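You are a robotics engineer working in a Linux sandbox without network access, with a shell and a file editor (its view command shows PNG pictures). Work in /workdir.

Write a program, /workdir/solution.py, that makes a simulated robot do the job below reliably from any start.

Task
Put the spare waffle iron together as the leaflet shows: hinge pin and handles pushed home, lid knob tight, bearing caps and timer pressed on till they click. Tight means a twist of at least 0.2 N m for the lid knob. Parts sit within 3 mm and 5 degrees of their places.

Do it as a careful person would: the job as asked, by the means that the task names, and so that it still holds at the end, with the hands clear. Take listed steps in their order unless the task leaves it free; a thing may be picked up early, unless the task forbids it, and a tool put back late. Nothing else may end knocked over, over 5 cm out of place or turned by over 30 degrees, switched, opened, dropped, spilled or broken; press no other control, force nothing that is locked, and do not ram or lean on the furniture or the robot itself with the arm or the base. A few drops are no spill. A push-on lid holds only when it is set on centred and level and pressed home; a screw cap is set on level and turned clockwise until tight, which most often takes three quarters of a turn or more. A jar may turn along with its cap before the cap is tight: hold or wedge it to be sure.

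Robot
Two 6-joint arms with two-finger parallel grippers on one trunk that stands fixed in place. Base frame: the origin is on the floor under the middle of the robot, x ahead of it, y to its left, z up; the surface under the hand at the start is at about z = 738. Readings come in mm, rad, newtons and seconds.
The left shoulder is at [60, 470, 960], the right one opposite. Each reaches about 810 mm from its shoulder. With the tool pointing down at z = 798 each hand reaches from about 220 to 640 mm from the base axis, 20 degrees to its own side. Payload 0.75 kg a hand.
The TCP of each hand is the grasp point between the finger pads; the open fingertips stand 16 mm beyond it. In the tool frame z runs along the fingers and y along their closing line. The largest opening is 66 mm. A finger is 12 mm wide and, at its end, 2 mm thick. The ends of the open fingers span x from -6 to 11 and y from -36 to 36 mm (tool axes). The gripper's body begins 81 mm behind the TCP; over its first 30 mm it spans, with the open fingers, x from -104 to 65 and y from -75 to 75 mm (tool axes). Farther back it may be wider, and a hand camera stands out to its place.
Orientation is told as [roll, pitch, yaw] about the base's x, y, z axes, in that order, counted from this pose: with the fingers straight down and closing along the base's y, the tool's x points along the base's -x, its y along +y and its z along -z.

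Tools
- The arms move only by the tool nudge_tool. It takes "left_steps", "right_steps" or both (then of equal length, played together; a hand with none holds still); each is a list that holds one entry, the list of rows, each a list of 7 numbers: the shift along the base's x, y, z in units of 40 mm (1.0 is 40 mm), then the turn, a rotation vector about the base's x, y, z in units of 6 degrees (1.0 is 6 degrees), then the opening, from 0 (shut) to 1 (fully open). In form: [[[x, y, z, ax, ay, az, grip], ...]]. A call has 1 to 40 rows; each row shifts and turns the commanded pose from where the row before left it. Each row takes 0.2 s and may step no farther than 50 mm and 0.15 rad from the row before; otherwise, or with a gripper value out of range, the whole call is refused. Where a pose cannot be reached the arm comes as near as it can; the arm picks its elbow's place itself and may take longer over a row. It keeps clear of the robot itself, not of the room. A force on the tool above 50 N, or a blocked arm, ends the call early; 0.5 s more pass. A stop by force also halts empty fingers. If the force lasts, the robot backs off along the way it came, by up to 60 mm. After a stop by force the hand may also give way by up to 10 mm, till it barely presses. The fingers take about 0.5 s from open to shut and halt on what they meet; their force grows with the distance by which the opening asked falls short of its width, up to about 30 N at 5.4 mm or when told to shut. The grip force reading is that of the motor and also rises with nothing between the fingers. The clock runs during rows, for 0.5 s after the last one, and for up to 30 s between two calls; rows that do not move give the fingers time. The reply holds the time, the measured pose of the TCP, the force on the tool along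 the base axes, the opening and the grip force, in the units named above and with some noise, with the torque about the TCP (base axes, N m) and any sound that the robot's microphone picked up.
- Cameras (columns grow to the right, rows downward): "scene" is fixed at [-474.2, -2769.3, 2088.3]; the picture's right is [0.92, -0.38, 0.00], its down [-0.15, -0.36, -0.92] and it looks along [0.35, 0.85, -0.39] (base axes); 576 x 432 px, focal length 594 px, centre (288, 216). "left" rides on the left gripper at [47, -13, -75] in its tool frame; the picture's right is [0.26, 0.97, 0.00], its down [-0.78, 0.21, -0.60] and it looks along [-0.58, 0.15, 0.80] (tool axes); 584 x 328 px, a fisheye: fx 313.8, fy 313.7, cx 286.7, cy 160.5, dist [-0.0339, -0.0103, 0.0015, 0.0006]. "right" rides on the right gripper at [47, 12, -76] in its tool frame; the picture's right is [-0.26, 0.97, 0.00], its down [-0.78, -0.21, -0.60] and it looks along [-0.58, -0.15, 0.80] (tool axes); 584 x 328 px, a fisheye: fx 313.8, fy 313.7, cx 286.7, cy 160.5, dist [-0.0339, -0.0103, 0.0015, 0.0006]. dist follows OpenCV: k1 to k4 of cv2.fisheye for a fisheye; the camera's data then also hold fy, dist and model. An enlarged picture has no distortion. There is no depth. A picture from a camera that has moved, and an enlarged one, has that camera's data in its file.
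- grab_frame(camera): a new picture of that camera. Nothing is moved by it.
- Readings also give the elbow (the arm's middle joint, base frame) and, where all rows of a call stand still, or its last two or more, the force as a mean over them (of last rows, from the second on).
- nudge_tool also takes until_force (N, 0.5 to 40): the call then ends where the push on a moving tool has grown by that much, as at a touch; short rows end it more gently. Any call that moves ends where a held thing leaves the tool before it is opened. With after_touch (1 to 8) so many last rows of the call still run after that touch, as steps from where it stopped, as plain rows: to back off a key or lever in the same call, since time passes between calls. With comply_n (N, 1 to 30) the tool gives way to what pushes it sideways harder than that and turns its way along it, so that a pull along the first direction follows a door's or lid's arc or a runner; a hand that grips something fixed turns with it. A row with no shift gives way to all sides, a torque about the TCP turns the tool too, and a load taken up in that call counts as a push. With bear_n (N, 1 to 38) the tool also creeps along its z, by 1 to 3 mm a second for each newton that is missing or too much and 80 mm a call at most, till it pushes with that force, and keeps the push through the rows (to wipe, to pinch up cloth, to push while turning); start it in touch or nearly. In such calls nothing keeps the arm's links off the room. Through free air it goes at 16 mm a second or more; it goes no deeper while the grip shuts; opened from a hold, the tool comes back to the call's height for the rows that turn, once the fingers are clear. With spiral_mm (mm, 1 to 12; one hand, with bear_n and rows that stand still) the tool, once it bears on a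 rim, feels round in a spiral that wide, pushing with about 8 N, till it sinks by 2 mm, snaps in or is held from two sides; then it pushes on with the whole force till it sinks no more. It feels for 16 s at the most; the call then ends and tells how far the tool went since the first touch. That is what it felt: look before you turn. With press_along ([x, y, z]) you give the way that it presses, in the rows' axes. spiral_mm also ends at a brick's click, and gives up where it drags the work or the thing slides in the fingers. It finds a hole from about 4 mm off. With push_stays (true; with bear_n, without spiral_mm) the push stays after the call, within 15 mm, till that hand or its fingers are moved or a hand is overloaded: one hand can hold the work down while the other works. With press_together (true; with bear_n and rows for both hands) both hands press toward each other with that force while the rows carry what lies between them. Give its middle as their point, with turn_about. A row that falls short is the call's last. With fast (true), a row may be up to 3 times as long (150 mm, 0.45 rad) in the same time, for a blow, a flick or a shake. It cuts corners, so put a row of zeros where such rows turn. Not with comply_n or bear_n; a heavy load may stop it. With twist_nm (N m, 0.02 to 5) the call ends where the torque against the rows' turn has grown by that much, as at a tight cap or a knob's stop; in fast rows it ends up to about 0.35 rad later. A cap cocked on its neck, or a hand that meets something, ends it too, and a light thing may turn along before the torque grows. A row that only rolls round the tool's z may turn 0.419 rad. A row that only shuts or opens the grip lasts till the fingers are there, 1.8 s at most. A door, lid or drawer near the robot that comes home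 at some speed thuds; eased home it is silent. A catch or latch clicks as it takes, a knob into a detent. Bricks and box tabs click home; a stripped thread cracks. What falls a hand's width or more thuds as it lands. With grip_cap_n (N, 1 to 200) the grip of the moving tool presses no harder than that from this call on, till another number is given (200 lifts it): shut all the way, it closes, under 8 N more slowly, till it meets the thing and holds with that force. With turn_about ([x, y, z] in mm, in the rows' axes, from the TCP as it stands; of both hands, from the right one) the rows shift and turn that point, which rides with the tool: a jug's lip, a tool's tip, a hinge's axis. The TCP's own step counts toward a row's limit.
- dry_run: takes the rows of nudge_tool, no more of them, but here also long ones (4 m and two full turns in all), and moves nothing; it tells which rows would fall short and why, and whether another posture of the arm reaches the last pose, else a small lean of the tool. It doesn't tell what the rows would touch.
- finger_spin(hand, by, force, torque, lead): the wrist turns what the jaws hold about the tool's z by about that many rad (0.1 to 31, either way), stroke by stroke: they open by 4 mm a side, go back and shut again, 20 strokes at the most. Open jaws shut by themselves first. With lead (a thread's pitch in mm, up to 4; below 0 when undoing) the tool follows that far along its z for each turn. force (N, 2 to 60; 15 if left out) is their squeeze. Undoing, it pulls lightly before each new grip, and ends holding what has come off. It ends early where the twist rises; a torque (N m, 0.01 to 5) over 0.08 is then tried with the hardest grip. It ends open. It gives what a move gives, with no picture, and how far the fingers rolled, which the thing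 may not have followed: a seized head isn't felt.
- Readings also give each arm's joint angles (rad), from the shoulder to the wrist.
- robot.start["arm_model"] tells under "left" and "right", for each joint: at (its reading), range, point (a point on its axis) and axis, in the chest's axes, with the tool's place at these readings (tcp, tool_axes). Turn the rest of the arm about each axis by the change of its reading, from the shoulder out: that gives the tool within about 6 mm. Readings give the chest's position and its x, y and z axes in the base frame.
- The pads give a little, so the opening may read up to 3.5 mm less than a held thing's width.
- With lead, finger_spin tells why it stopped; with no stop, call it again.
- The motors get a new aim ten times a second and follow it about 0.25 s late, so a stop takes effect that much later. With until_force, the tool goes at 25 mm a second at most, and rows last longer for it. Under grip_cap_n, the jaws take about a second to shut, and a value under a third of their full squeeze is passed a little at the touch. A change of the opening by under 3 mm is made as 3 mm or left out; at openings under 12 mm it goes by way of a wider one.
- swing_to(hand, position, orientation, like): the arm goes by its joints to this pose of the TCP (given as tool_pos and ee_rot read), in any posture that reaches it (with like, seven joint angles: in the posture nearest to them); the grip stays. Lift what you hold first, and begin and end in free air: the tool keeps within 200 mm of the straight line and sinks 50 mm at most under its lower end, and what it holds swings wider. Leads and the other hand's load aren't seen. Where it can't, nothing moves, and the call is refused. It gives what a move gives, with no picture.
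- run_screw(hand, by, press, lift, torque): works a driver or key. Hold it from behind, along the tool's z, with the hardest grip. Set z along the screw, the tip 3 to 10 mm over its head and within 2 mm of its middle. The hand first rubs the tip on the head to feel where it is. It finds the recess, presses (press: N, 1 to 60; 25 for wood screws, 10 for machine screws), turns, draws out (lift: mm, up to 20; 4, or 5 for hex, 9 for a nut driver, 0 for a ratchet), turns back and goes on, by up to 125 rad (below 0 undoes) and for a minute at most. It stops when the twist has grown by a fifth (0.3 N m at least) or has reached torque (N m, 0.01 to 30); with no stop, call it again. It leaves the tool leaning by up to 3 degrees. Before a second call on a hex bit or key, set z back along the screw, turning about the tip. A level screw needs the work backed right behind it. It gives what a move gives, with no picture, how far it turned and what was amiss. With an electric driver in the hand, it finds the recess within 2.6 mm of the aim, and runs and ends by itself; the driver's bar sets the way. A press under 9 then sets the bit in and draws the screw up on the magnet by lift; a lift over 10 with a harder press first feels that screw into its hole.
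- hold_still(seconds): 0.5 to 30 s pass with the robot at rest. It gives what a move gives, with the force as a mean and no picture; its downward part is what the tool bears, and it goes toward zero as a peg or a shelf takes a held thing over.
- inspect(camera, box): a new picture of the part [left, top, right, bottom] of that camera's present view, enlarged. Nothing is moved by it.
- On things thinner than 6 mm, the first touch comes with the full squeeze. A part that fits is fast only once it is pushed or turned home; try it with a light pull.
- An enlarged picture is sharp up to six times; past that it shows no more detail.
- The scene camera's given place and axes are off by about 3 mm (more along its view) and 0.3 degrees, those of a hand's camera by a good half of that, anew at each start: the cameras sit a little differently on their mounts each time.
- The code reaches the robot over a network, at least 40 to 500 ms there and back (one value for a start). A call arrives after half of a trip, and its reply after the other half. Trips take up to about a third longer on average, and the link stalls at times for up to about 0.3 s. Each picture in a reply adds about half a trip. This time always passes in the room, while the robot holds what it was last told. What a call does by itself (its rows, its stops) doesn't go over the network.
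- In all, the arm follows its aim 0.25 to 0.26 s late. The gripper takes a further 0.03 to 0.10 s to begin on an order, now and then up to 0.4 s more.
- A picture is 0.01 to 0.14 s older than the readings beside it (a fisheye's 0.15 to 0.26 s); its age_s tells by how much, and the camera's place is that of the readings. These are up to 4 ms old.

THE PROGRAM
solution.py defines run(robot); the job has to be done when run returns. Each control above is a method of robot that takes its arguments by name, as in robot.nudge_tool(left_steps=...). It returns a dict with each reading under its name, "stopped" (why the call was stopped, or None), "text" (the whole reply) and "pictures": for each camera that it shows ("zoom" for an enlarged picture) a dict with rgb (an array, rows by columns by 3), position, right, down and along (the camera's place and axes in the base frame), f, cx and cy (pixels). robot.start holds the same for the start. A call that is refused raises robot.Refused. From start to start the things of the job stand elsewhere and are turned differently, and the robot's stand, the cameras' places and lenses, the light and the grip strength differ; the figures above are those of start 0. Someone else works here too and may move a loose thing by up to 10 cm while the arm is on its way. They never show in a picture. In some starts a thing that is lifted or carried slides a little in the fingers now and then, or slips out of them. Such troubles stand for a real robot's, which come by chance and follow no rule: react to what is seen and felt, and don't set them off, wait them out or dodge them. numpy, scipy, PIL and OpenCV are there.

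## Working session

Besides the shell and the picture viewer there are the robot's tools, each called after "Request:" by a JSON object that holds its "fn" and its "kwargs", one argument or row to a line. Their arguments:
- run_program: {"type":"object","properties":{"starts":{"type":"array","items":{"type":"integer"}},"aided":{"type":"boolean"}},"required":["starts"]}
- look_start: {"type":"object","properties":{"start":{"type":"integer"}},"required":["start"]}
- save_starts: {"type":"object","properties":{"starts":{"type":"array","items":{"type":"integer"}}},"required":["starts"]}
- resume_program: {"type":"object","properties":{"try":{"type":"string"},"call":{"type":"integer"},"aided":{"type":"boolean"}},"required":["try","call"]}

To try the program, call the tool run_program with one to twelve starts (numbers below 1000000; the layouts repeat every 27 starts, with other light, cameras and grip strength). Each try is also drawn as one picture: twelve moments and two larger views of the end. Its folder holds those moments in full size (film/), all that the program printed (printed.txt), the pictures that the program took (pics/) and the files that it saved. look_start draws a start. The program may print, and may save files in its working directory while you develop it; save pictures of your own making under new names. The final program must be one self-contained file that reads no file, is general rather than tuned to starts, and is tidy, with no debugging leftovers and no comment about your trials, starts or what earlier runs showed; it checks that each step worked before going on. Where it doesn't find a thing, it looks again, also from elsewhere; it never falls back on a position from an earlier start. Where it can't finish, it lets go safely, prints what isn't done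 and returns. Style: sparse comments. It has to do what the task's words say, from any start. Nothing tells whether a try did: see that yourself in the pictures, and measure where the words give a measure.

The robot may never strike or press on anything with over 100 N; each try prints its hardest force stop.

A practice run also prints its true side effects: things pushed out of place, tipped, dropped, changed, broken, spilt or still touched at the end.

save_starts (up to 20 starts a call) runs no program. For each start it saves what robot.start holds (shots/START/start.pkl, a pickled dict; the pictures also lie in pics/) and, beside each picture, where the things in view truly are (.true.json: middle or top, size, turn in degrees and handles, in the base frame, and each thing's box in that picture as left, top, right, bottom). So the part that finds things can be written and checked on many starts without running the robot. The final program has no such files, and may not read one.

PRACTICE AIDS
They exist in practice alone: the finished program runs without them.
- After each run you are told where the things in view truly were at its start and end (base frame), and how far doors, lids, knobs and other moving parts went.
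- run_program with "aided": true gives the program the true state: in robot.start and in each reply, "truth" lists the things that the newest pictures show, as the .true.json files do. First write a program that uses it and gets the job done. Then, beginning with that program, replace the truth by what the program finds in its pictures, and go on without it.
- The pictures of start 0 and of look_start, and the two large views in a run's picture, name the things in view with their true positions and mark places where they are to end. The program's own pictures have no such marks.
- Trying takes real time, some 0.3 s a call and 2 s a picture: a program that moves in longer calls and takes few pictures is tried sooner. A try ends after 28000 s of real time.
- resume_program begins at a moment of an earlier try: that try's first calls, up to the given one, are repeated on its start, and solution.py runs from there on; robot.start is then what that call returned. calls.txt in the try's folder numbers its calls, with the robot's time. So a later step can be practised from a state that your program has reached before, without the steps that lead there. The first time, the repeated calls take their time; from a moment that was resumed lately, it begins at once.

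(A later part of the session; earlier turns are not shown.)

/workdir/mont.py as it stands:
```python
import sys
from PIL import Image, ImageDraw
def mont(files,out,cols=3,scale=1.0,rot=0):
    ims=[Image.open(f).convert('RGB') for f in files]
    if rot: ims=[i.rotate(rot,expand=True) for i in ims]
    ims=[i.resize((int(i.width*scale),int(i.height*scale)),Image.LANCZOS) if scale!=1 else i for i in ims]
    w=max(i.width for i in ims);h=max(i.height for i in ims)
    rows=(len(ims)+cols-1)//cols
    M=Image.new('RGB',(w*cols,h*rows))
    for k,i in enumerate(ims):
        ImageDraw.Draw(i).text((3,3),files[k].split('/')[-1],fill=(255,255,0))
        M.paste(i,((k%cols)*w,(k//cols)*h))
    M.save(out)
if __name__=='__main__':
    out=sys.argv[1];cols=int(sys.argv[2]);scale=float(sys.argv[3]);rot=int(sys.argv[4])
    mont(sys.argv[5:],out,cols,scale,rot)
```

View /workdir/tmp/a.png

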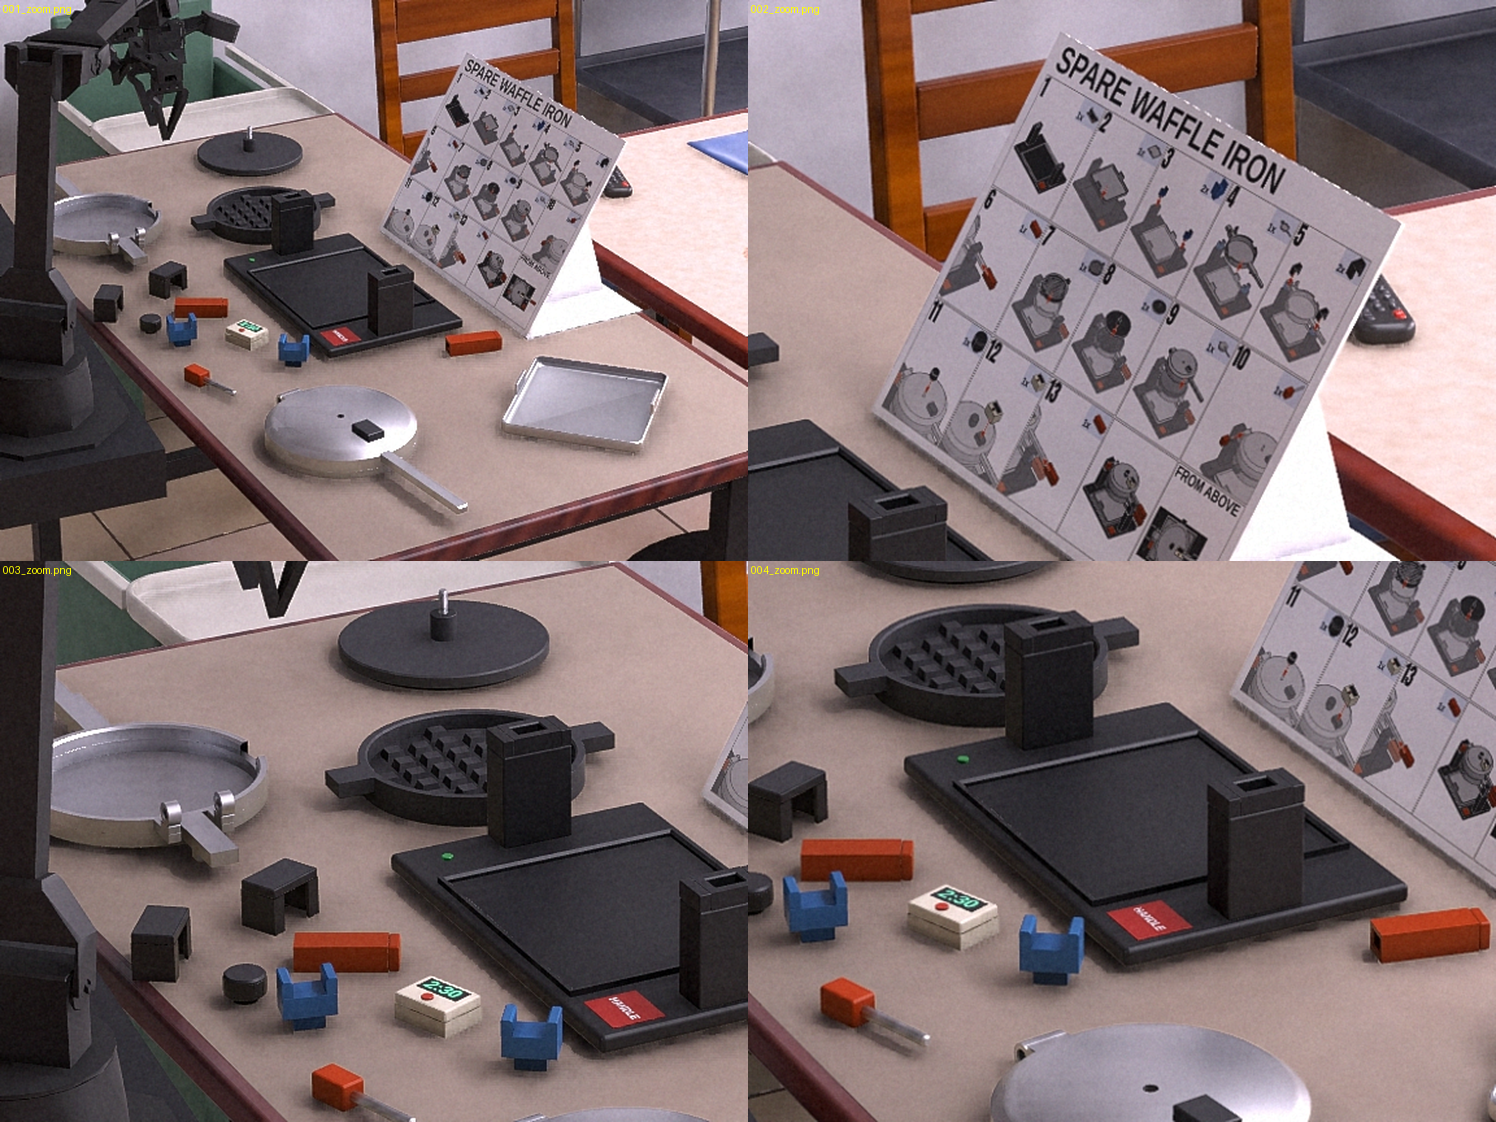

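View /workdir/tmp/b.png

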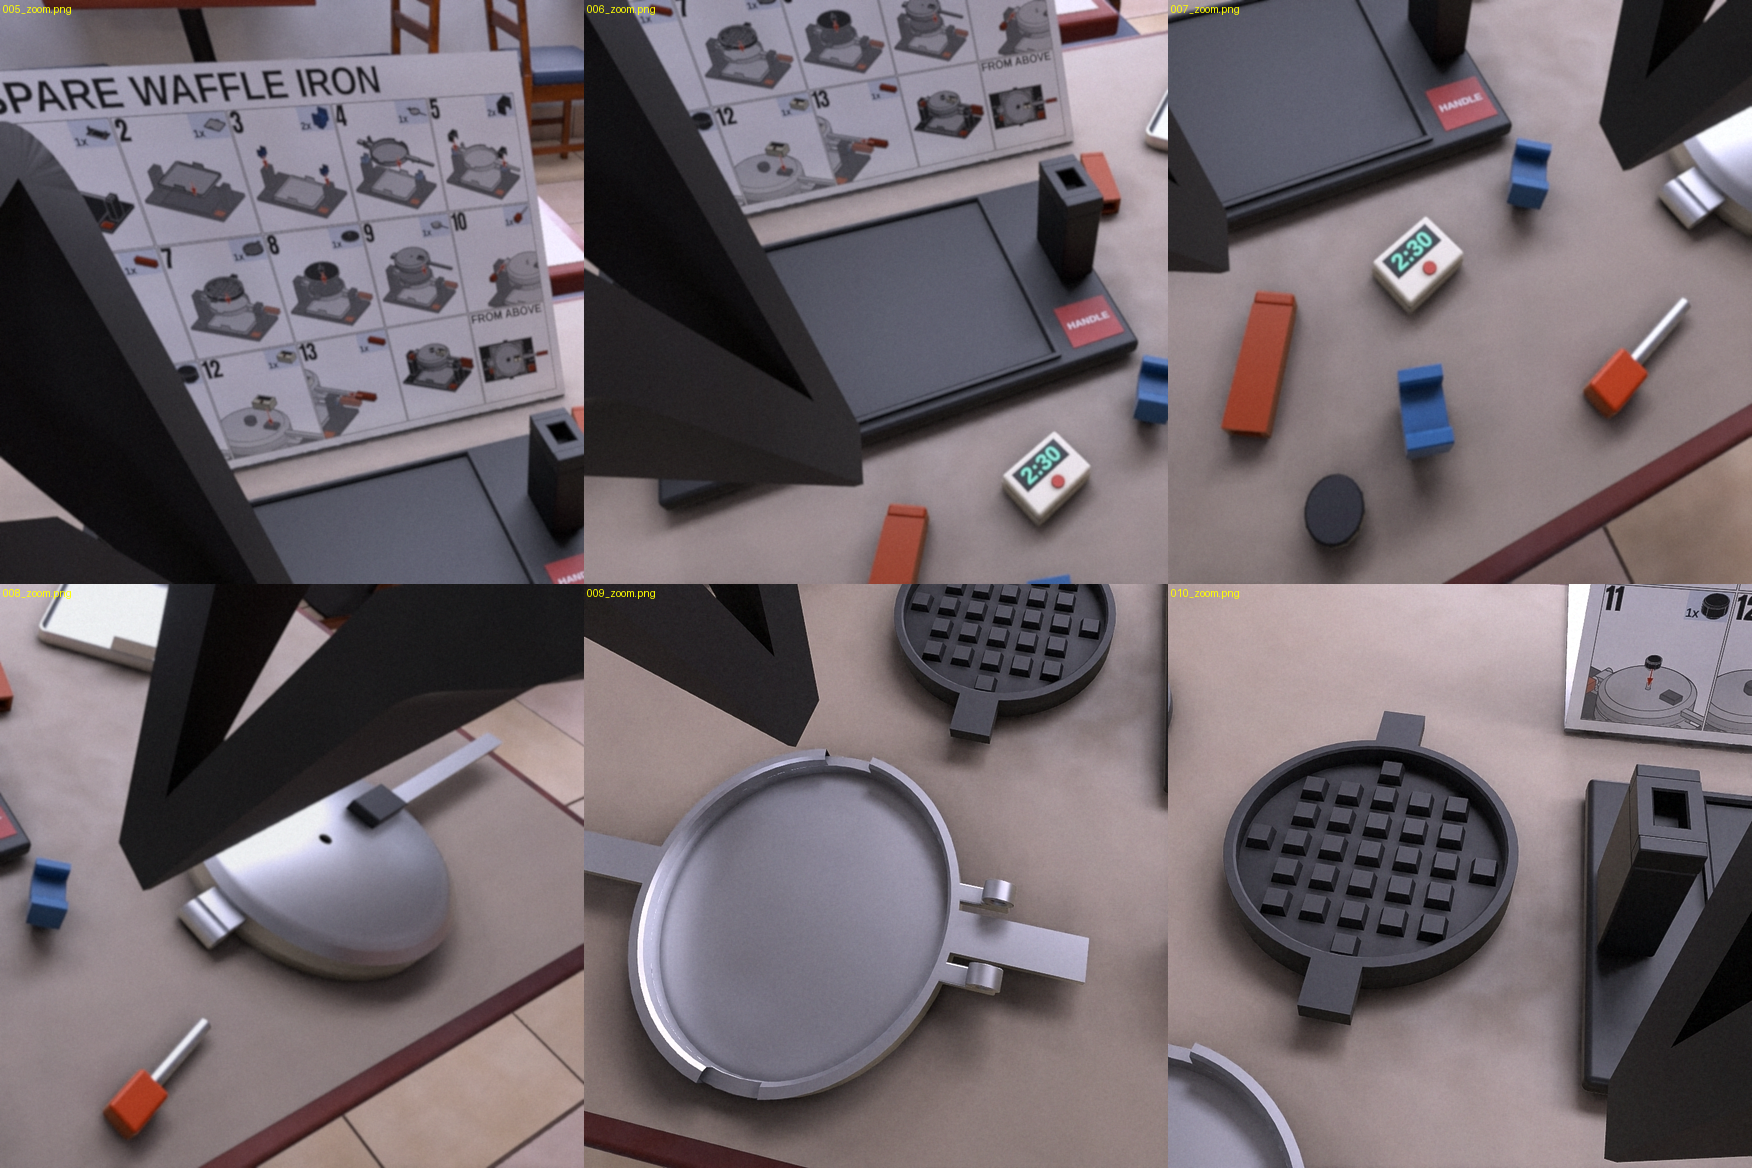

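```bash
cd /workdir; python3 -c "
import json,numpy as np
D={}
for s in list(range(29))+[54]:
    t=json.load(open(f'shots/{s}/pics/000_scene.true.json'))['things']
    row=''
    for x in t:
        D.setdefault(x['name'],[]).append(x['centre']+[x['yaw'],x['tilt']]+x['size'])
        if x['name'] in('waffle iron frame','drip pan','iron housing','eared waffle grid','bossed waffle grid','iron lid'):
            row+=' %s %4d %4d %4d |'%(x['name'][:7],x['centre'][0],x['centre'][1],x['yaw'])
    print('%2d'%s,len(t),t[0]['foot_top_z'][0],row)
np.set_printoptions(suppress=True,linewidth=200)
for k,v in D.items():
    v=np.array(v);print(k,v.min(0),v.max(0))
"
cat > solution.py <<'EOF'
import numpy as np

def run(robot):
    r = robot.nudge_tool(left_steps=[[[0.5,-0.4,0,0,-0.4,0,1]]*8], right_steps=[[[0,-0.5,0,0,0,0,1]]*8])
    print(r["text"])
    print(list(r.keys()), list(r['pictures'].keys()))
    r = robot.grab_frame(camera="left")
    p=r['pictures']['left']
    print(r['text'])
    for row in range(3):
        for col in range(4):
            x0=170+col*70; y0=60+row*70
            robot.inspect(camera="left", box=[x0,y0,x0+100,y0+100])
EOF
```

```text
 0 15 738.0  waffle   591 -113  -84 | drip pa  762 -538 -130 | iron ho  337  285   95 | eared w  585  185  -87 | bossed   655  442  -12 | iron li  451 -560  -77 |
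 1 15 743.0  waffle   635 -116  -85 | drip pa  701 -568   25 | iron ho  371  271  -84 | eared w  628  184  -86 | bossed   669  393  -89 | iron li  447 -562  -86 |
 2 15 744.0  waffle   586 -157  -91 | drip pa  635 -626  -34 | iron ho  377  255  -89 | eared w  610  142  -91 | bossed   697  367  -17 | iron li  370 -579  -95 |
 3 15 748.0  waffle   618 -188  -90 | drip pa  723 -656 -155 | iron ho  408  216  -91 | eared w  636  101  -90 | bossed   674  314   77 | iron li  388 -639  -92 |
 4 15 744.0  waffle   683 -225  -90 | drip pa  757 -643  -39 | iron ho  426  138  -91 | eared w  683  103  -88 | bossed   717  330    2 | iron li  444 -664  -90 |
 5 15 746.0  waffle   685 -141  -92 | drip pa  765 -563   -6 | iron ho  442  226  -93 | eared w  694  146  -90 | bossed   755  370 -108 | iron li  437 -549  -90 |
 6 15 749.0  waffle   627 -140  -92 | drip pa  613 -630   10 | iron ho  400  255  -92 | eared w  646  144  -93 | bossed   715  397 -154 | iron li  373 -533  -94 |
 7 15 737.0  waffle   626  -63  -88 | drip pa  749 -523  115 | iron ho  381  319  -92 | eared w  633  212  -89 | bossed   725  408    0 | iron li  421 -496  -90 |
 8 15 747.0  waffle   596 -124  -95 | drip pa  593 -562   85 | iron ho  393  274  -93 | eared w  634  157  -98 | bossed   762  362   -1 | iron li  369 -483  -93 |
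 9 15 736.0  waffle   596  -82  -95 | drip pa  670 -544  143 | iron ho  377  347  -95 | eared w  678  252  -89 | bossed   710  470   -9 | iron li  346 -464  -94 |
10 15 737.0  waffle   622 -116  -88 | drip pa  774 -517  148 | iron ho  382  286  -93 | eared w  629  202  -88 | bossed   672  433   49 | iron li  403 -538  -89 |
11 15 737.0  waffle   592 -108  -97 | drip pa  651 -575  -82 | iron ho  389  272  -95 | eared w  658  192  -97 | bossed   679  437  131 | iron li  333 -494  -99 |
12 15 747.0  waffle   589 -144  -88 | drip pa  749 -562 -166 | iron ho  359  249  -89 | eared w  603  139  -89 | bossed   649  350   77 | iron li  402 -597  -89 |
13 15 738.0  waffle   633 -177  -85 | drip pa  763 -588 -129 | iron ho  369  228  -86 | eared w  611  140  -84 | bossed   661  380  -31 | iron li  443 -563  -82 |
14 15 735.0  waffle   562 -203  -97 | drip pa  676 -688 -101 | iron ho  370  194  -95 | eared w  596   79  -96 | bossed   667  306   24 | iron li  292 -599  -92 |
15 15 750.0  waffle   599 -188  -92 | drip pa  612 -657   86 | iron ho  388  190  -92 | eared w  630  132  -91 | bossed   695  332  -88 | iron li  367 -593  -92 |
16 15 747.0  waffle   616 -162  -94 | drip pa  598 -672   -3 | iron ho  391  234  -96 | eared w  636  134  -93 | bossed   756  351  146 | iron li  350 -552  -92 |
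17 15 741.0  waffle   630 -215  -89 | drip pa  704 -694  119 | iron ho  363  165  -86 | eared w  617   94  -86 | bossed   688  318   93 | iron li  441 -627  -83 |
18 15 733.0  waffle   599 -189  -95 | drip pa  669 -645  -51 | iron ho  380  204  -94 | eared w  621   95  -96 | bossed   696  302   -8 | iron li  359 -578  -92 |
19 15 744.0  waffle   680 -195  -86 | drip pa  760 -642 -115 | iron ho  407  137  -84 | eared w  665   93  -88 | bossed   733  333  -69 | iron li  480 -598  -89 |
20 15 739.0  waffle   599 -130  -99 | drip pa  609 -583 -131 | iron ho  398  265  -96 | eared w  674  191   84 | bossed   723  400  159 | iron li  321 -485  -94 |
21 15 737.0  waffle   607 -197  -96 | drip pa  664 -625 -178 | iron ho  412  197  -93 | eared w  639  113  -95 | bossed   716  320  104 | iron li  326 -590  -98 |
22 15 749.0  waffle   615 -151  -91 | drip pa  694 -622 -114 | iron ho  387  245  -87 | eared w  632  145  -91 | bossed   646  377  116 | iron li  374 -553  -90 |
23 15 737.0  waffle   597 -172  -89 | drip pa  677 -580  143 | iron ho  378  196  -91 | eared w  614  120  -92 | bossed   669  347   25 | iron li  384 -603  -98 |
24 15 749.0  waffle   633 -211  -84 | drip pa  691 -685  -79 | iron ho  367  201  -83 | eared w  614  105  -84 | bossed   598  346  -77 | iron li  440 -622  -85 |
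25 15 745.0  waffle   619 -230  -92 | drip pa  689 -692    6 | iron ho  397  122  -95 | eared w  651   49  -93 | bossed   734  281  121 | iron li  373 -629  -95 |
26 15 743.0  waffle   639 -233  -90 | drip pa  706 -733 -134 | iron ho  399  173  -90 | eared w  644   44  -91 | bossed   716  267  -88 | iron li  398 -610  -88 |
27 15 738.0  waffle   591 -114  -84 | drip pa  762 -538 -130 | iron ho  337  285   95 | eared w  585  185  -87 | bossed   655  441  -12 | iron li  451 -560  -77 |
28 15 743.0  waffle   635 -116  -85 | drip pa  701 -567   25 | iron ho  371  271  -84 | eared w  628  184  -86 | bossed   669  393  -89 | iron li  447 -562  -86 |
54 15 738.0  waffle   591 -114  -84 | drip pa  762 -538 -130 | iron ho  337  285   95 | eared w  585  185  -87 | bossed   655  441  -12 | iron li  451 -560  -77 |
waffle iron frame [ 562. -233.  785.  -99.    0.  340.  210.  104.] [685. -63. 802. -84.   0. 340. 210. 104.]
drip pan [ 593. -733.  749. -178.    0.  200.  180.   32.] [ 774. -517.  766.  148.    0.  200.  180.   32.]
bearing block [ 257. -391.  753. -176.    0.   24.   38.   40.] [559. 180. 770. 159.   0.  24.  38.  40.]
iron housing [337. 122. 758. -96.   0. 418. 190.  49.] [442. 347. 774.  95.   0. 418. 190.  49.]
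eared waffle grid [585.  44. 746. -98.   0. 174. 230.  25.] [694. 252. 762.  84.   0. 174. 230.  25.]
bossed waffle grid [ 598.  267.  762. -154.    0.  174.  174.   57.] [762. 470. 779. 159.   0. 174. 174.  57.]
iron lid [ 292. -664.  756.  -99.    0.  375.  190.   46.] [ 480. -464.  773.  -77.    0.  375.  190.   46.]
hinge pin [ 262. -455.  743. -179.    0.   20.   90.   20.] [ 645. -105.  760.  176.    0.   20.   90.   20.]
iron handle [ 270. -720.  743. -178.    0.   74.   24.   20.] [742.   6. 760. 177.   0.  74.  24.  20.]
bearing cap [ 272. -356.  751. -178.    0.   31.   49.   36.] [531.   8. 768. 174.   0.  31.  49.  36.]
lid knob [ 250. -382.  744. -180.    0.   30.   30.   21.] [486.  52. 760. 180.   0.  30.  30.  21.]
clip-on timer [ 270. -491.  743. -169.    0.   48.   36.   20.] [755. -25. 760. 156.   0.  48.  36.  20.]
```

Request:
{"fn": "run_program", "kwargs": {
  "starts": [0]
}}

```text
start 0: the program ran to its end; ended at 4 s after 14 calls; force stops 0; side effects: none; picture: runs/004_start0/film.png
truly, at the start (base frame, mm): waffle iron frame middle [591.0, -113.0, 790.0], turned -84.0 degrees; drip pan middle [762.0, -538.0, 754.0], turned -130.0 degrees; bearing block middle [337.0, -168.0, 758.0], turned -98.0 degrees; bearing block middle [457.0, -282.0, 758.0], turned 61.0 degrees; iron housing middle [337.0, 285.0, 762.0], turned 95.0 degrees; eared waffle grid middle [585.0, 185.0, 750.0], turned -87.0 degrees; bossed waffle grid middle [655.0, 442.0, 767.0], turned -12.0 degrees; iron lid middle [451.0, -560.0, 761.0], turned -77.0 degrees; hinge pin middle [332.0, -307.0, 748.0], turned -157.0 degrees; iron handle middle [393.0, -88.0, 748.0], turned -22.0 degrees; iron handle middle [699.0, -331.0, 748.0],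 turned -7.0 degrees; bearing cap middle [373.0, 3.0, 756.0], turned -58.0 degrees; bearing cap middle [272.0, -40.0, 756.0], turned 150.0 degrees; lid knob middle [310.0, -112.0, 748.0], turned -140.0 degrees; clip-on timer middle [423.0, -191.0, 748.0], turned -64.0 degrees
truly, at the end (base frame, mm): waffle iron frame middle [591.0, -113.0, 790.0], turned -84.0 degrees; drip pan middle [762.0, -538.0, 754.0], turned -130.0 degrees; bearing block middle [337.0, -168.0, 758.0], turned -98.0 degrees; bearing block middle [457.0, -282.0, 758.0], turned 61.0 degrees; iron housing middle [337.0, 285.0, 762.0], turned 95.0 degrees; eared waffle grid middle [585.0, 185.0, 750.0], turned -87.0 degrees; bossed waffle grid middle [655.0, 442.0, 767.0], turned -12.0 degrees; iron lid middle [451.0, -560.0, 761.0], turned -77.0 degrees; hinge pin middle [332.0, -307.0, 748.0], turned -157.0 degrees; iron handle middle [393.0, -88.0, 748.0], turned -22.0 degrees; iron handle middle [699.0, -331.0, 748.0], turned -7.0 degrees; bearing cap middle [373.0, 3.0, 756.0], turned -58.0 degrees; bearing cap middle [272.0, -40.0, 756.0], turned 150.0 degrees; lid knob middle [310.0, -112.0, 748.0], turned -140.0 degrees; clip-on timer middle [423.0, -191.0, 748.0], turned -64.0 degrees
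time: 1.6
left_tool_pos: [419.5, 47.4, 1046.8]
left_ee_rot: [0.008, -0.169, 0.0]
left_contact_force: [-3.9, 4.4, -0.3]
left_moment: [-0.21, -0.07, -0.06]
left_gripper_width: 66.0
left_grasp_force: 0.0
left_joint angles: [0.916, 0.866, 0.0, 0.239, -0.148, 1.936, 0.855]
left_elbow: [223.0, 258.1, 1109.1]
left hand out of reach, approached as far as the arm can: row 5 (row 5: the arm is stretched; short by 19.0 mm and 0.035 rad)
right_tool_pos: [320.5, -247.0, 1060.5]
right_ee_rot: [-0.011, 0.017, 0.005]
right_contact_force: [8.6, 7.3, 4.6]
right_moment: [-0.14, 0.26, -0.04]
right_gripper_width: 66.0
right_grasp_force: 0.1
right_joint angles: [0.707, -0.042, 0.0, 1.62, 0.003, 1.585, 0.702]
right_elbow: [96.0, -440.1, 1262.1]
left joints allow a turn about the tool's z of: [3.84, -2.094]
right joints allow a turn about the tool's z of: [2.269, -3.665]
chest position: [0.1, 0.1, 959.9]
chest axes: [[1.0, 0.0, 0.0], [0.0, 1.0, 0.0], [0.0, 0.0, 1.0]]
['stopped', 'text', 'time', 'left_tool_pos', 'left_ee_rot', 'left_contact_force', 'left_moment', 'left_gripper_width', 'left_grasp_force', 'left_joint angles', 'left_elbow', 'left hand out of reach, approached as far as the arm can', 'right_tool_pos', 'right_ee_rot', 'right_contact_force', 'right_moment', 'right_gripper_width', 'right_grasp_force', 'right_joint angles', 'right_elbow', "left joints allow a turn about the tool's z of", "right joints allow a turn about the tool's z of", 'chest position', 'chest axes', 'pictures'] []
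taken
```

```bash
cd /workdir; ls runs/004_start0/pics | head -30; python3 mont.py tmp/a.png 1 1.5 180 runs/004_start0/pics/001_left.png
```

```text
000_left.json
000_left.png
000_right.json
000_right.png
000_scene.json
000_scene.png
002_left.json
002_left.png
003_zoom.json
003_zoom.png
004_zoom.json
004_zoom.png
005_zoom.json
005_zoom.png
006_zoom.json
006_zoom.png
007_zoom.json
007_zoom.png
008_zoom.json
008_zoom.png
009_zoom.json
009_zoom.png
010_zoom.json
010_zoom.png
011_zoom.json
011_zoom.png
012_zoom.json
012_zoom.png
013_zoom.json
013_zoom.pngTraceback (most recent call last):
  File "/workdir/mont.py", line 16, in <module>
    mont(sys.argv[5:],out,cols,scale,rot)
    ~~~~^^^^^^^^^^^^^^^^^^^^^^^^^^^^^^^^^
  File "/workdir/mont.py", line 4, in mont
    ims=[Image.open(f).convert('RGB') for f in files]
         ~~~~~~~~~~^^^
    fp = builtins.open(filename, "rb")
FileNotFoundError: [Errno 2] No such file or directory: 'runs/004_start0/pics/001_left.png'
```

View /workdir/tmp/a.png

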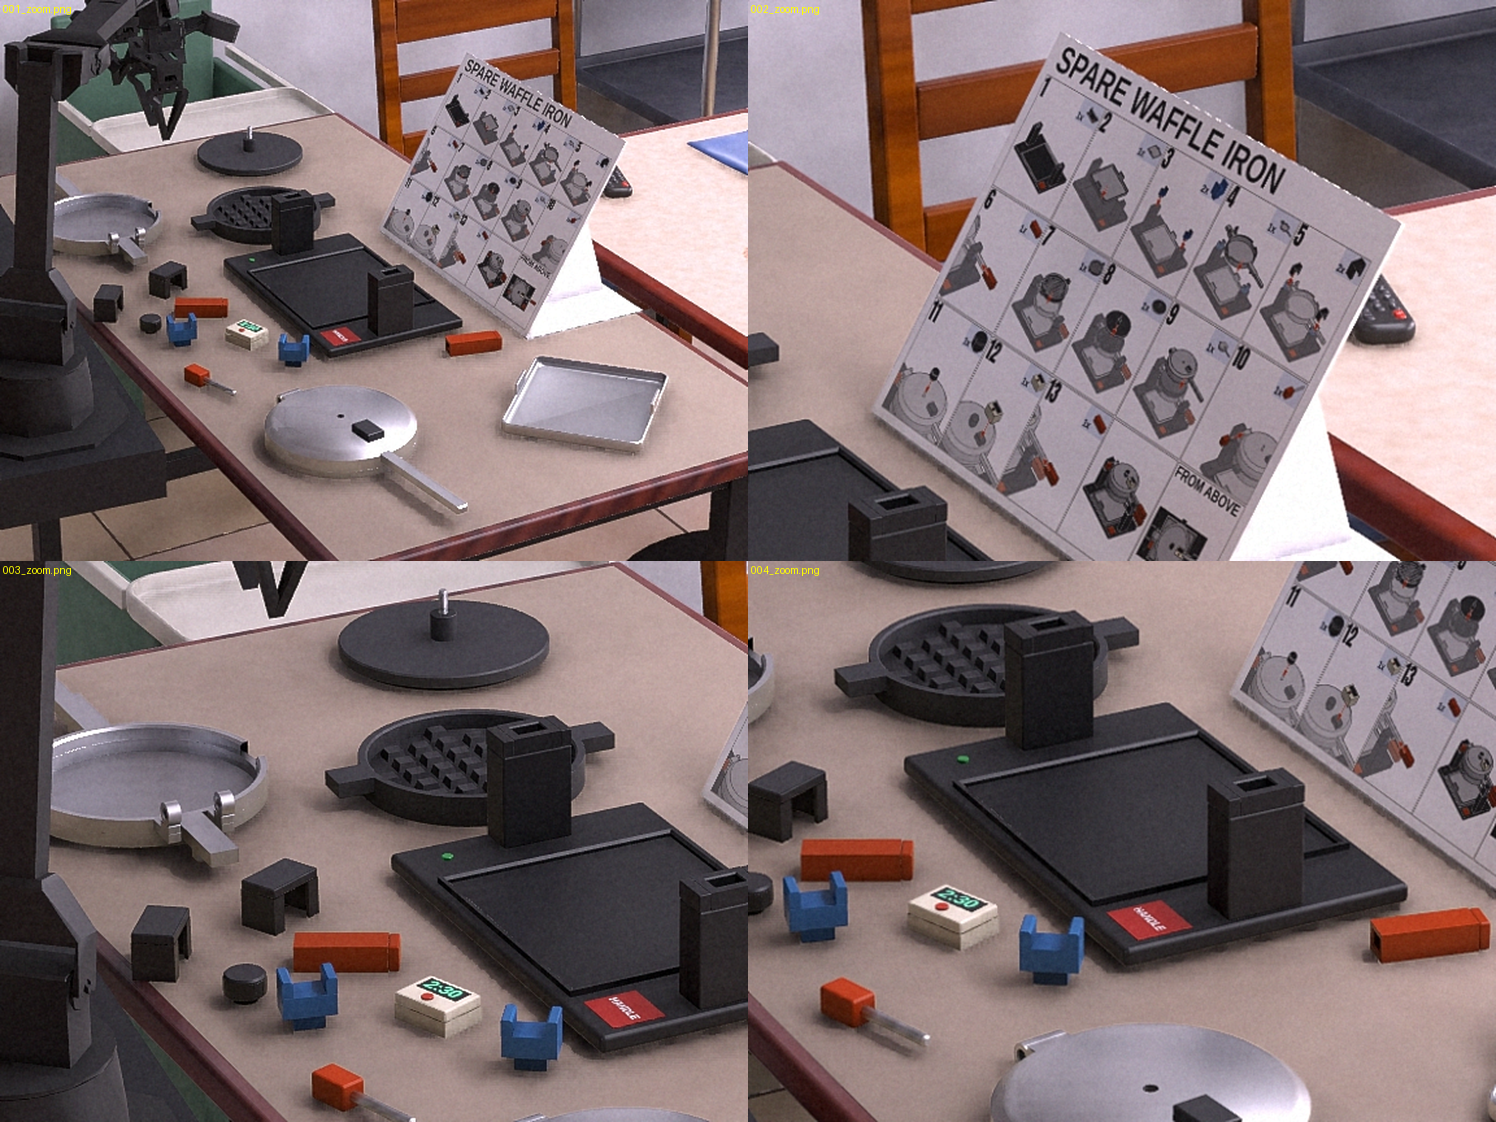

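```bash
cd /workdir; python3 mont.py tmp/a.png 1 1.5 180 runs/004_start0/pics/002_left.png; cat runs/004_start0/pics/003_zoom.json runs/004_start0/pics/013_zoom.json
```

```text
{"position": [360.4, 33.8, 1114.3], "right": [-0.2535, 0.9667, -0.0352], "down": [0.663, 0.2002, 0.7215], "along": [0.7045, 0.1596, -0.6916], "f": 1640.1, "cx": 671.0, "cy": 582.3, "age_s": 0.203}{"position": [360.4, 33.8, 1114.3], "right": [-0.2535, 0.9667, -0.0352], "down": [0.663, 0.2002, 0.7215], "along": [0.7045, 0.1596, -0.6916], "f": 1507.7, "cx": -107.0, "cy": -191.5, "age_s": 0.191}
```

View /workdir/tmp/a.png

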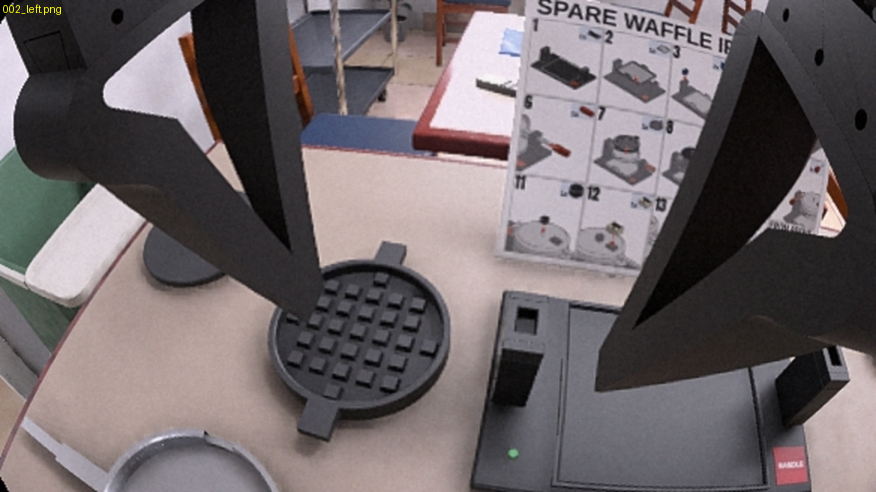

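```bash
cd /workdir; mkdir -p src; cat > src/a_core.py <<'EOF'
import cv2
import numpy as np
from scipy.optimize import least_squares
from scipy.spatial.transform import Rotation

DEG = np.pi / 180
EX, EY, EZ = np.eye(3)
SIDE = {"left": 1.0, "right": -1.0}
DOWN = np.diag([-1.0, 1.0, -1.0])
UPPER, UPPER_LEAN, FORE, HAND = 305.94, 0.1974, 300.0, 199.8
Q_LOW = np.array([-3.054, -1.815, 0.035, -3.054, -1.832, -3.054])
Q_HIGH = np.array([3.054, 1.221, 3.106, 3.054, 2.199, 3.054])


def vec(*a):
    return np.array(a, float)


def unit(v):
    v = np.asarray(v, float)
    return v / max(np.linalg.norm(v), 1e-12)


def wrap(a, period=2 * np.pi):
    return (a + period / 2) % period - period / 2


def rot(v):
    return cv2.Rodrigues(np.asarray(v, float).reshape(3, 1))[0]


def rotvec(R):
    return Rotation.from_matrix(R).as_rotvec()


def rx(a):
    c, s = np.cos(a), np.sin(a)
    return np.array([[1, 0, 0], [0, c, -s], [0, s, c]])


def ry(a):
    c, s = np.cos(a), np.sin(a)
    return np.array([[c, 0, s], [0, 1, 0], [-s, 0, c]])


def rz(a):
    c, s = np.cos(a), np.sin(a)
    return np.array([[c, -s, 0], [s, c, 0], [0, 0, 1]])


def pose(p=(0, 0, 0), R=None):
    T = np.eye(4)
    T[:3, 3] = p
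    if R is not None:
        T[:3, :3] = R
    return T


def flat(x, y, z, yaw=0.0):
    return pose((x, y, z), rz(yaw))


def inv(T):
    return pose(-T[:3, :3].T @ T[:3, 3], T[:3, :3].T)


def apply(T, P):
    return np.asarray(P, float) @ T[:3, :3].T + T[:3, 3]


def shifted(T, d):
    return pose(T[:3, 3] + d, T[:3, :3])


def yaw_of(T):
    return np.arctan2(T[1, 0] - T[0, 1], T[0, 0] + T[1, 1])


def gap(A, B):
    return np.linalg.norm(A[:3, 3] - B[:3, 3]), np.linalg.norm(rotvec(A[:3, :3] @ B[:3, :3].T))


def blend(A, B, t):
    turn = rotvec(B[:3, :3] @ A[:3, :3].T)
    return pose(A[:3, 3] + t * (B[:3, 3] - A[:3, 3]), rot(t * turn) @ A[:3, :3])


def shoulder(hand):
    return vec(60, 470 * SIDE[hand], 960)


def arm_points(hand, q):
    """Elbow, wrist and tool pose for six joint angles."""
    s = SIDE[hand]
    base = rz(-s * q[0])
    elbow = shoulder(hand) + base @ ry(q[1] + UPPER_LEAN)[:, 2] * UPPER
    R = base @ ry(q[1] + q[2])
    wrist = elbow + R[:, 2] * FORE
    R = R @ rz(-s * q[3]) @ ry(q[4]) @ rz(-s * q[5])
    return elbow, wrist, pose(wrist + R[:, 2] * HAND, R)


def forward(hand, q):
    return arm_points(hand, q)[2]


def joints_for(hand, T, margin=0.0):
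    """Joint angles with the elbow up and the wrist bent down, or None."""
    s = SIDE[hand]
    w = T[:3, 3] - HAND * T[:3, 2] - shoulder(hand)
    d = np.linalg.norm(w)
    if not 120 < d < UPPER + FORE - 0.5:
        return None
    yaw = np.arctan2(w[1], w[0])
    aim = np.arctan2(np.hypot(w[0], w[1]), w[2])
    upper = aim - np.arccos((UPPER ** 2 + d * d - FORE ** 2) / (2 * UPPER * d))
    fore = aim + np.arccos((FORE ** 2 + d * d - UPPER ** 2) / (2 * FORE * d))
    M = (rz(yaw) @ ry(fore)).T @ T[:3, :3]
    q = vec(-s * yaw, upper - UPPER_LEAN, fore - upper + UPPER_LEAN, -s * np.arctan2(M[1, 2], M[0, 2]),
            np.arccos(np.clip(M[2, 2], -1, 1)), -s * np.arctan2(M[2, 1], -M[2, 0]))
    if np.any(q < Q_LOW + margin) or np.any(q > Q_HIGH - margin):
        return None
    return q


class Camera:
    def __init__(self, pic):
        self.rgb = pic.get("rgb")
        R = np.array([pic["right"], pic["down"], pic["along"]], float).T
        u, _, v = np.linalg.svd(R)
        self.T = pose(pic["position"], u @ v)
        self.f = vec(pic["f"], pic.get("fy", pic["f"]))
        self.c = vec(pic["cx"], pic["cy"])
        self.dist = np.array(pic["dist"], float) if pic.get("model") == "fisheye" else None

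    def _bend(self, th):
        t = th * th
        k = self.dist
        return th * (1 + t * (k[0] + t * (k[1] + t * (k[2] + t * k[3]))))

    def pixels(self, P):
        """Pixels of points given in the camera's own axes."""
        if self.dist is None:
            return P[..., :2] / np.maximum(P[..., 2:], 1e-3) * self.f + self.c
        r = np.maximum(np.hypot(P[..., 0], P[..., 1]), 1e-9)
        scale = self._bend(np.minimum(np.arctan2(r, P[..., 2]), 1.5)) / r
        return P[..., :2] * scale[..., None] * self.f + self.c

    def project(self, P):
        return self.pixels(apply(inv(self.T), P))

    def rays(self, uv):
        m = (np.asarray(uv, float) - self.c) / self.f
        if self.dist is not None:
            r = np.maximum(np.linalg.norm(m, axis=-1), 1e-9)
            th = r.copy()
            for _ in range(6):
                th = th + (r - self._bend(th))
            m = m * (np.tan(np.minimum(th, 1.5)) / r)[..., None]
        d = np.concatenate([m, np.ones(m.shape[:-1] + (1,))], -1) @ self.T[:3, :3].T
        return d / np.linalg.norm(d, axis=-1, keepdims=True)

    def on_level(self, uv, z):
        d = self.rays(uv)
        return self.T[:3, 3] + d * ((z - self.T[2, 3]) / d[..., 2])[..., None]
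EOF
cat > src/dev_min.py <<'EOF'

import pickle
def tool_of(r, hand):
    a = r[hand + "_ee_rot"]
    return pose(r[hand + "_tool_pos"], rz(a[2]) @ ry(a[1]) @ rx(a[0]) @ DOWN)

CAM = {}
class Dev:
    def __init__(self, robot):
        self.robot = robot
        self.r = robot.start
        self.cmd = {h: tool_of(self.r, h) for h in SIDE}
        self.grip = {h: 1.0 for h in SIDE}
        self.pic = dict(self.r["pictures"])
        self.mount = {h: inv(self.cmd[h]) @ Camera(self.pic[h]).T for h in SIDE if h in self.pic}
    def q(self, hand):
        return np.delete(np.array(self.r[hand + "_joint angles"]), 2)
    def tool(self, hand):
        return tool_of(self.r, hand)
    def rows(self, hand, Ts, grip=None, **kw):
        if grip is not None: self.grip[hand] = grip
        rows = []
        A = self.cmd[hand]
        for B in Ts:
            rows.append(list((B[:3,3]-A[:3,3])/40) + list(rotvec(B[:3,:3]@A[:3,:3].T)/(6*DEG)) + [self.grip[hand]])
            A = B
        for i in range(0, len(rows), 40):
            self.r = self.robot.nudge_tool(**{hand + "_steps": [[[float(x) for x in r] for r in rows[i:i+40]]]}, **kw)
        self.cmd[hand] = A
        extra = {k: v for k, v in self.r.items() if not k.startswith(("left_", "right_", "chest", "left joints", "right joints")) and k not in ("text", "pictures", "truth", "time") and v is not None}
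        if extra: print("  !!", extra)
        return self.r
    def line(self, hand, B, step=30, astep=0.1, rest=1, **kw):
        A = self.cmd[hand]
        d, a = gap(A, B)
        n = int(max(1, np.ceil(d/step), np.ceil(a/astep)))
        return self.rows(hand, [blend(A, B, (i+1)/n) for i in range(n)] + [B]*rest, **kw)
    def arc(self, hand, B, step=35, astep=0.12, **kw):
        qa = joints_for(hand, self.cmd[hand]); qb = joints_for(hand, B)
        if qa is None: qa = self.q(hand)
        if qb is None:
            print("unreachable", hand, B.round(2)); return None
        n = 1
        while True:
            Ts = [self.cmd[hand]] + [forward(hand, qa + (qb-qa)*(i+1)/n) for i in range(n)]
            g = np.array([gap(Ts[i], Ts[i+1]) for i in range(n)])
            if g[:,0].max() < step and g[:,1].max() < astep: break
            n += 1
        return self.rows(hand, Ts[1:] + [B], **kw)
    def cam(self, name):
        c = Camera(self.pic[name])
        if name != "scene": c.T = self.tool(name) @ self.mount[name]
        return c
    def zoom(self, name, P, size):
        c = self.cam(name)
        uv = c.project(np.asarray(P, float))
        half = max(size/2 * c.f[0] / np.linalg.norm(P - c.T[:3,3]), 20)
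        H, W = c.rgb.shape[:2]
        k = 4/3 if name == "scene" else 1
        box = [int(max(0, uv[0]-half*k)), int(max(0, uv[1]-half)), int(min(W, uv[0]+half*k)), int(min(H, uv[1]+half))]
        if box[2]-box[0] < 10 or box[3]-box[1] < 10:
            print("out of view", name, P); return None
        return self.robot.inspect(camera=name, box=box)
    def look_pose(self, hand, target, dist, azim, elev, pix=(287, 90)):
        """Tool pose that puts target at the pixel, seen from azim/elev."""
        target = np.asarray(target, float)
        d = vec(np.cos(azim)*np.cos(elev), np.sin(azim)*np.cos(elev), -np.sin(elev))
        c = Camera(self.pic[hand]); c.T = self.mount[hand]
        ray = c.rays(vec(*pix))
        best = None
        for spin in np.arange(-180, 180, 10)*DEG:
            ax = np.cross(ray, d); R = rot(unit(ax)*np.arctan2(np.linalg.norm(ax), ray@d))
            R = rot(d*spin) @ R
            T = pose(target - d*dist - R @ self.mount[hand][:3,3], R)
            q = joints_for(hand, T, 0.05)
            if q is None or q[4] < 0.3: continue
            cost = abs(q[3]) + 0.3*abs(q[5]) + 0.3*abs(q[4]-1.3)
            if best is None or cost < best[0]: best = (cost, T)
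        return None if best is None else best[1]
def truth(r, name, k=0):
    t = [x for x in r["truth"] if x["name"] == name][k]
    return flat(t["centre"][0], t["centre"][1], t["foot_top_z"][0], t["yaw"]*DEG)
EOF
cat > exp1.py <<'EOF'

def run(robot):
    d = Dev(robot)
    print(robot.start["truth"][:2])
    for h in SIDE:
        print(h, gap(forward(h, d.q(h)), d.tool(h)), joints_for(h, d.tool(h)), d.q(h), d.mount[h].round(3))
    # leaflet plane, from the scene picture
    F = truth(robot.start, "waffle iron frame")
    d.arc("left", pose((300, 330, 1030), DOWN))
    for fx in (-110, 0, 110):
        C = apply(F, (fx, 190, 130))
        T = d.look_pose("right", C, 330, 20*DEG, 32*DEG, pix=(287, 130))
        print(T.round(2), joints_for("right", T))
        d.arc("right", T)
        print(d.r["text"])
        robot.grab_frame(camera="right")
        for dy, dz in ((40, 75), (0, 0), (-40, -75)):
            d.zoom("right", apply(F, (fx, 190+dy, 130+dz)), 170)
EOF
cat src/a_core.py src/dev_min.py exp1.py > solution.py
```

```text
(no output)
```

Request:
{"fn": "run_program", "kwargs": {
  "starts": [1],
  "aided": true
}}

```text
start 1: the program ran to its end; ended at 11 s after 16 calls; force stops 0; side effects: none; picture: runs/005_start1/film.png
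truly, at the start (base frame, mm): waffle iron frame middle [635.0, -116.0, 795.0], turned -85.0 degrees; drip pan middle [701.0, -568.0, 759.0], turned 25.0 degrees; bearing block middle [434.0, -18.0, 763.0], turned -117.0 degrees; bearing block middle [462.0, -115.0, 763.0], turned -97.0 degrees; iron housing middle [371.0, 271.0, 767.0], turned -84.0 degrees; eared waffle grid middle [628.0, 184.0, 755.0], turned -86.0 degrees; bossed waffle grid middle [669.0, 393.0, 772.0], turned -89.0 degrees; iron lid middle [447.0, -562.0, 766.0], turned -86.0 degrees; hinge pin middle [456.0, -183.0, 753.0], turned -80.0 degrees; iron handle middle [457.0, -282.0, 753.0], turned -134.0 degrees; iron handle middle [742.0, -358.0, 753.0], turned 100.0 degrees; bearing cap middle [363.0, -200.0, 761.0], turned -23.0 degrees; bearing cap middle [391.0, -82.0, 761.0], turned -168.0 degrees; lid knob middle [329.0, -304.0, 753.0], turned 129.0 degrees; clip-on timer middle [313.0, -25.0, 753.0], turned -69.0 degrees
truly, at the end (base frame, mm): waffle iron frame middle [635.0, -116.0, 795.0], turned -85.0 degrees; drip pan middle [701.0, -568.0, 759.0], turned 25.0 degrees; bearing block middle [434.0, -18.0, 763.0], turned -117.0 degrees; bearing block middle [462.0, -115.0, 763.0], turned -97.0 degrees; iron housing middle [371.0, 271.0, 767.0], turned -84.0 degrees; eared waffle grid middle [628.0, 184.0, 755.0], turned -86.0 degrees; bossed waffle grid middle [669.0, 393.0, 772.0], turned -89.0 degrees; iron lid middle [447.0, -562.0, 766.0], turned -86.0 degrees; hinge pin middle [456.0, -183.0, 753.0], turned -80.0 degrees; iron handle middle [457.0, -282.0, 753.0], turned -134.0 degrees; iron handle middle [742.0, -358.0, 753.0], turned 100.0 degrees; bearing cap middle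 [363.0, -200.0, 761.0], turned -23.0 degrees; bearing cap middle [391.0, -82.0, 761.0], turned -168.0 degrees; lid knob middle [329.0, -304.0, 753.0], turned 129.0 degrees; clip-on timer middle [313.0, -25.0, 753.0], turned -69.0 degrees; leaflet middle [866.0, -101.0, 876.0], turned -86.0 degrees
rce: [-13.6, -8.6, -1.0]
right_moment: [-0.05, 0.31, 0.15]
right_gripper_width: 66.0
right_grasp_force: 0.1
right_joint angles: [0.536, 0.86, 0.0, 0.616, 0.377, 0.983, 0.557]
right_elbow: [289.1, -334.0, 1110.0]
right joints allow a turn about the tool's z of: [2.443, -3.491]
chest position: [0.1, 0.1, 960.0]
chest axes: [[1.0, 0.0, 0.0], [0.0, 1.0, 0.0], [0.0, 0.0, 1.0]]
[[-7.50000e-01 -5.10000e-01  4.20000e-01  6.33550e+02]
 [-4.80000e-01  8.60000e-01  1.90000e-01 -1.69470e+02]
 [-4.50000e-01 -6.00000e-02 -8.90000e-01  1.00384e+03]
 [ 0.00000e+00  0.00000e+00  0.00000e+00  1.00000e+00]] [ 0.49144433  0.84121477  0.50694078 -0.02945233  1.31892589 -0.06040892]
time: 8.4
left_tool_pos: [301.0, 328.5, 1033.7]
left_ee_rot: [-0.003, 0.002, 0.0]
left_contact_force: [7.5, -5.4, 3.7]
left_moment: [0.21, 0.1, -0.01]
left_gripper_width: 66.0
left_grasp_force: 0.0
left_joint angles: [0.529, -0.257, 0.0, 1.934, 0.005, 1.464, 0.527]
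left_elbow: [44.0, 479.1, 1264.8]
right_tool_pos: [632.4, -167.5, 981.8]
right_ee_rot: [-0.042, -0.443, 0.564]
right_contact_force: [20.1, 10.8, 2.3]
right_moment: [0.21, -0.18, 0.01]
right_gripper_width: 66.0
right_grasp_force: 0.1
right_joint angles: [0.489, 0.857, 0.0, 0.543, -0.01, 1.297, -0.065]
right_elbow: [294.9, -345.2, 1110.9]
right joints allow a turn about the tool's z of: [3.142, -2.967]
chest position: [0.1, 0.1, 960.0]
chest axes: [[1.0, 0.0, 0.0], [0.0, 1.0, 0.0], [0.0, 0.0, 1.0]]
[[-7.50000e-01 -5.10000e-01  4.20000e-01  6.43140e+02]
 [-4.80000e-01  8.60000e-01  1.90000e-01 -2.79050e+02]
 [-4.50000e-01 -6.00000e-02 -8.90000e-01  1.00384e+03]
 [ 0.00000e+00  0.00000e+00  0.00000e+00  1.00000e+00]] [ 0.29677995  0.61972378  0.91066522  0.06649872  1.14020009 -0.26877818]
time: 10.5
left_tool_pos: [301.0, 328.4, 1033.7]
left_ee_rot: [-0.003, 0.002, 0.0]
left_contact_force: [9.1, -5.3, 3.3]
left_moment: [0.19, 0.11, -0.01]
left_gripper_width: 66.0
left_grasp_force: 0.1
left_joint angles: [0.529, -0.257, 0.0, 1.934, 0.005, 1.464, 0.527]
left_elbow: [44.0, 479.1, 1264.8]
right_tool_pos: [643.2, -282.4, 984.8]
right_ee_rot: [-0.035, -0.436, 0.557]
right_contact_force: [23.0, 6.0, 2.8]
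right_moment: [-0.2, 0.26, 0.0]
right_gripper_width: 66.0
right_grasp_force: 0.1
right_joint angles: [0.284, 0.654, 0.0, 0.904, 0.087, 1.157, -0.284]
right_elbow: [280.0, -404.9, 1161.8]
right joints allow a turn about the tool's z of: [3.316, -2.618]
chest position: [0.1, 0.1, 960.0]
chest axes: [[1.0, 0.0, 0.0], [0.0, 1.0, 0.0], [0.0, 0.0, 1.0]]
```

```bash
cd /workdir; head -c 1800 runs/005_start1/printed.txt; ls runs/005_start1/pics/*zoom.png; P=runs/005_start1/pics; python3 mont.py tmp/a.png 3 1 180 $P/004_zoom.png $P/009_zoom.png $P/014_zoom.png $P/005_zoom.png $P/010_zoom.png $P/015_zoom.png $P/006_zoom.png $P/011_zoom.png $P/016_zoom.png
```

```text
[{'name': 'waffle iron frame', 'centre': [635.0, -116.0, 795.0], 'size': [340.0, 210.0, 104.0], 'yaw': -85.0, 'tilt': 0, 'foot_top_z': [743.0, 847.0]}, {'name': 'drip pan', 'centre': [701.0, -568.0, 759.0], 'size': [200.0, 180.0, 32.0], 'yaw': 25.0, 'tilt': 0, 'foot_top_z': [743.0, 775.0]}]
left (np.float64(0.6924191196719632), np.float64(0.00281708853343376)) [9.09746084e-01 3.02746883e-01 1.38094822e+00 1.56925662e-05
 1.47570181e+00 9.05667453e-01] [0.909 0.304 1.381 0.    1.477 0.906] [[ 2.5700e-01 -7.7600e-01 -5.7500e-01  4.6986e+01]
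 [ 9.6600e-01  2.0600e-01  1.5400e-01 -1.2915e+01]
 [-1.0000e-03 -5.9600e-01  8.0300e-01 -7.6476e+01]
 [ 0.0000e+00  0.0000e+00  0.0000e+00  1.0000e+00]]
right (np.float64(0.6633460174870272), np.float64(0.002756329818095762)) [ 0.86419234  0.03528873  1.31099922 -0.00191033  1.80820973  0.86071653] [0.864 0.037 1.309 0.    1.808 0.859] [[-2.5600e-01 -7.7700e-01 -5.7500e-01  4.6579e+01]
 [ 9.6700e-01 -2.0600e-01 -1.5100e-01  1.2524e+01]
 [-1.0000e-03 -5.9400e-01  8.0400e-01 -7.4118e+01]
 [ 0.0000e+00  0.0000e+00  0.0000e+00  1.0000e+00]]
[[-9.20000e-01 -3.00000e-02  3.90000e-01  6.23950e+02]
 [ 2.20000e-01  7.80000e-01  5.90000e-01 -6.23600e+01]
 [-3.20000e-01  6.30000e-01 -7.10000e-01  1.00247e+03]
 [ 0.00000e+00  0.00000e+00  0.00000e+00  1.00000e+00]] [0.5393606  0.87317764 0.57188191 0.3663743  0.99752312 0.56448962]
time: 5.6
left_tool_pos: [301.0, 328.5, 1033.7]
left_ee_rot: [-0.003, 0.002, 0.0]
left_contact_force: [8.1, -5.4, 4.9]
left_moment: [0.19, 0.12, 0.01]
left_gripper_width: 66.0
left_grasp_force: 0.0
left_joint angles: [0.529, -0.257, 0.0, 1.934, 0.005, 1.464, 0.527]
left_elbow: [44.0, 479.1, 1264.8]
right_tool_pos: [622.2, -65.4, 995.0]
right_ee_rot: [0.716, -0.314, -0.239]
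right_contact_force: [-13.6, -8.6, -1.0]
rightruns/005_start1/pics/005_zoom.png
runs/005_start1/pics/006_zoom.png
runs/005_start1/pics/007_zoom.png
runs/005_start1/pics/010_zoom.png
runs/005_start1/pics/011_zoom.png
runs/005_start1/pics/012_zoom.png
runs/005_start1/pics/015_zoom.png
runs/005_start1/pics/017_zoom.png
runs/005_start1/pics/018_zoom.pngTraceback (most recent call last):
  File "/workdir/mont.py", line 16, in <module>
    mont(sys.argv[5:],out,cols,scale,rot)
    ~~~~^^^^^^^^^^^^^^^^^^^^^^^^^^^^^^^^^
  File "/workdir/mont.py", line 4, in mont
    ims=[Image.open(f).convert('RGB') for f in files]
         ~~~~~~~~~~^^^
    fp = builtins.open(filename, "rb")
FileNotFoundError: [Errno 2] No such file or directory: 'runs/005_start1/pics/004_zoom.png'
```

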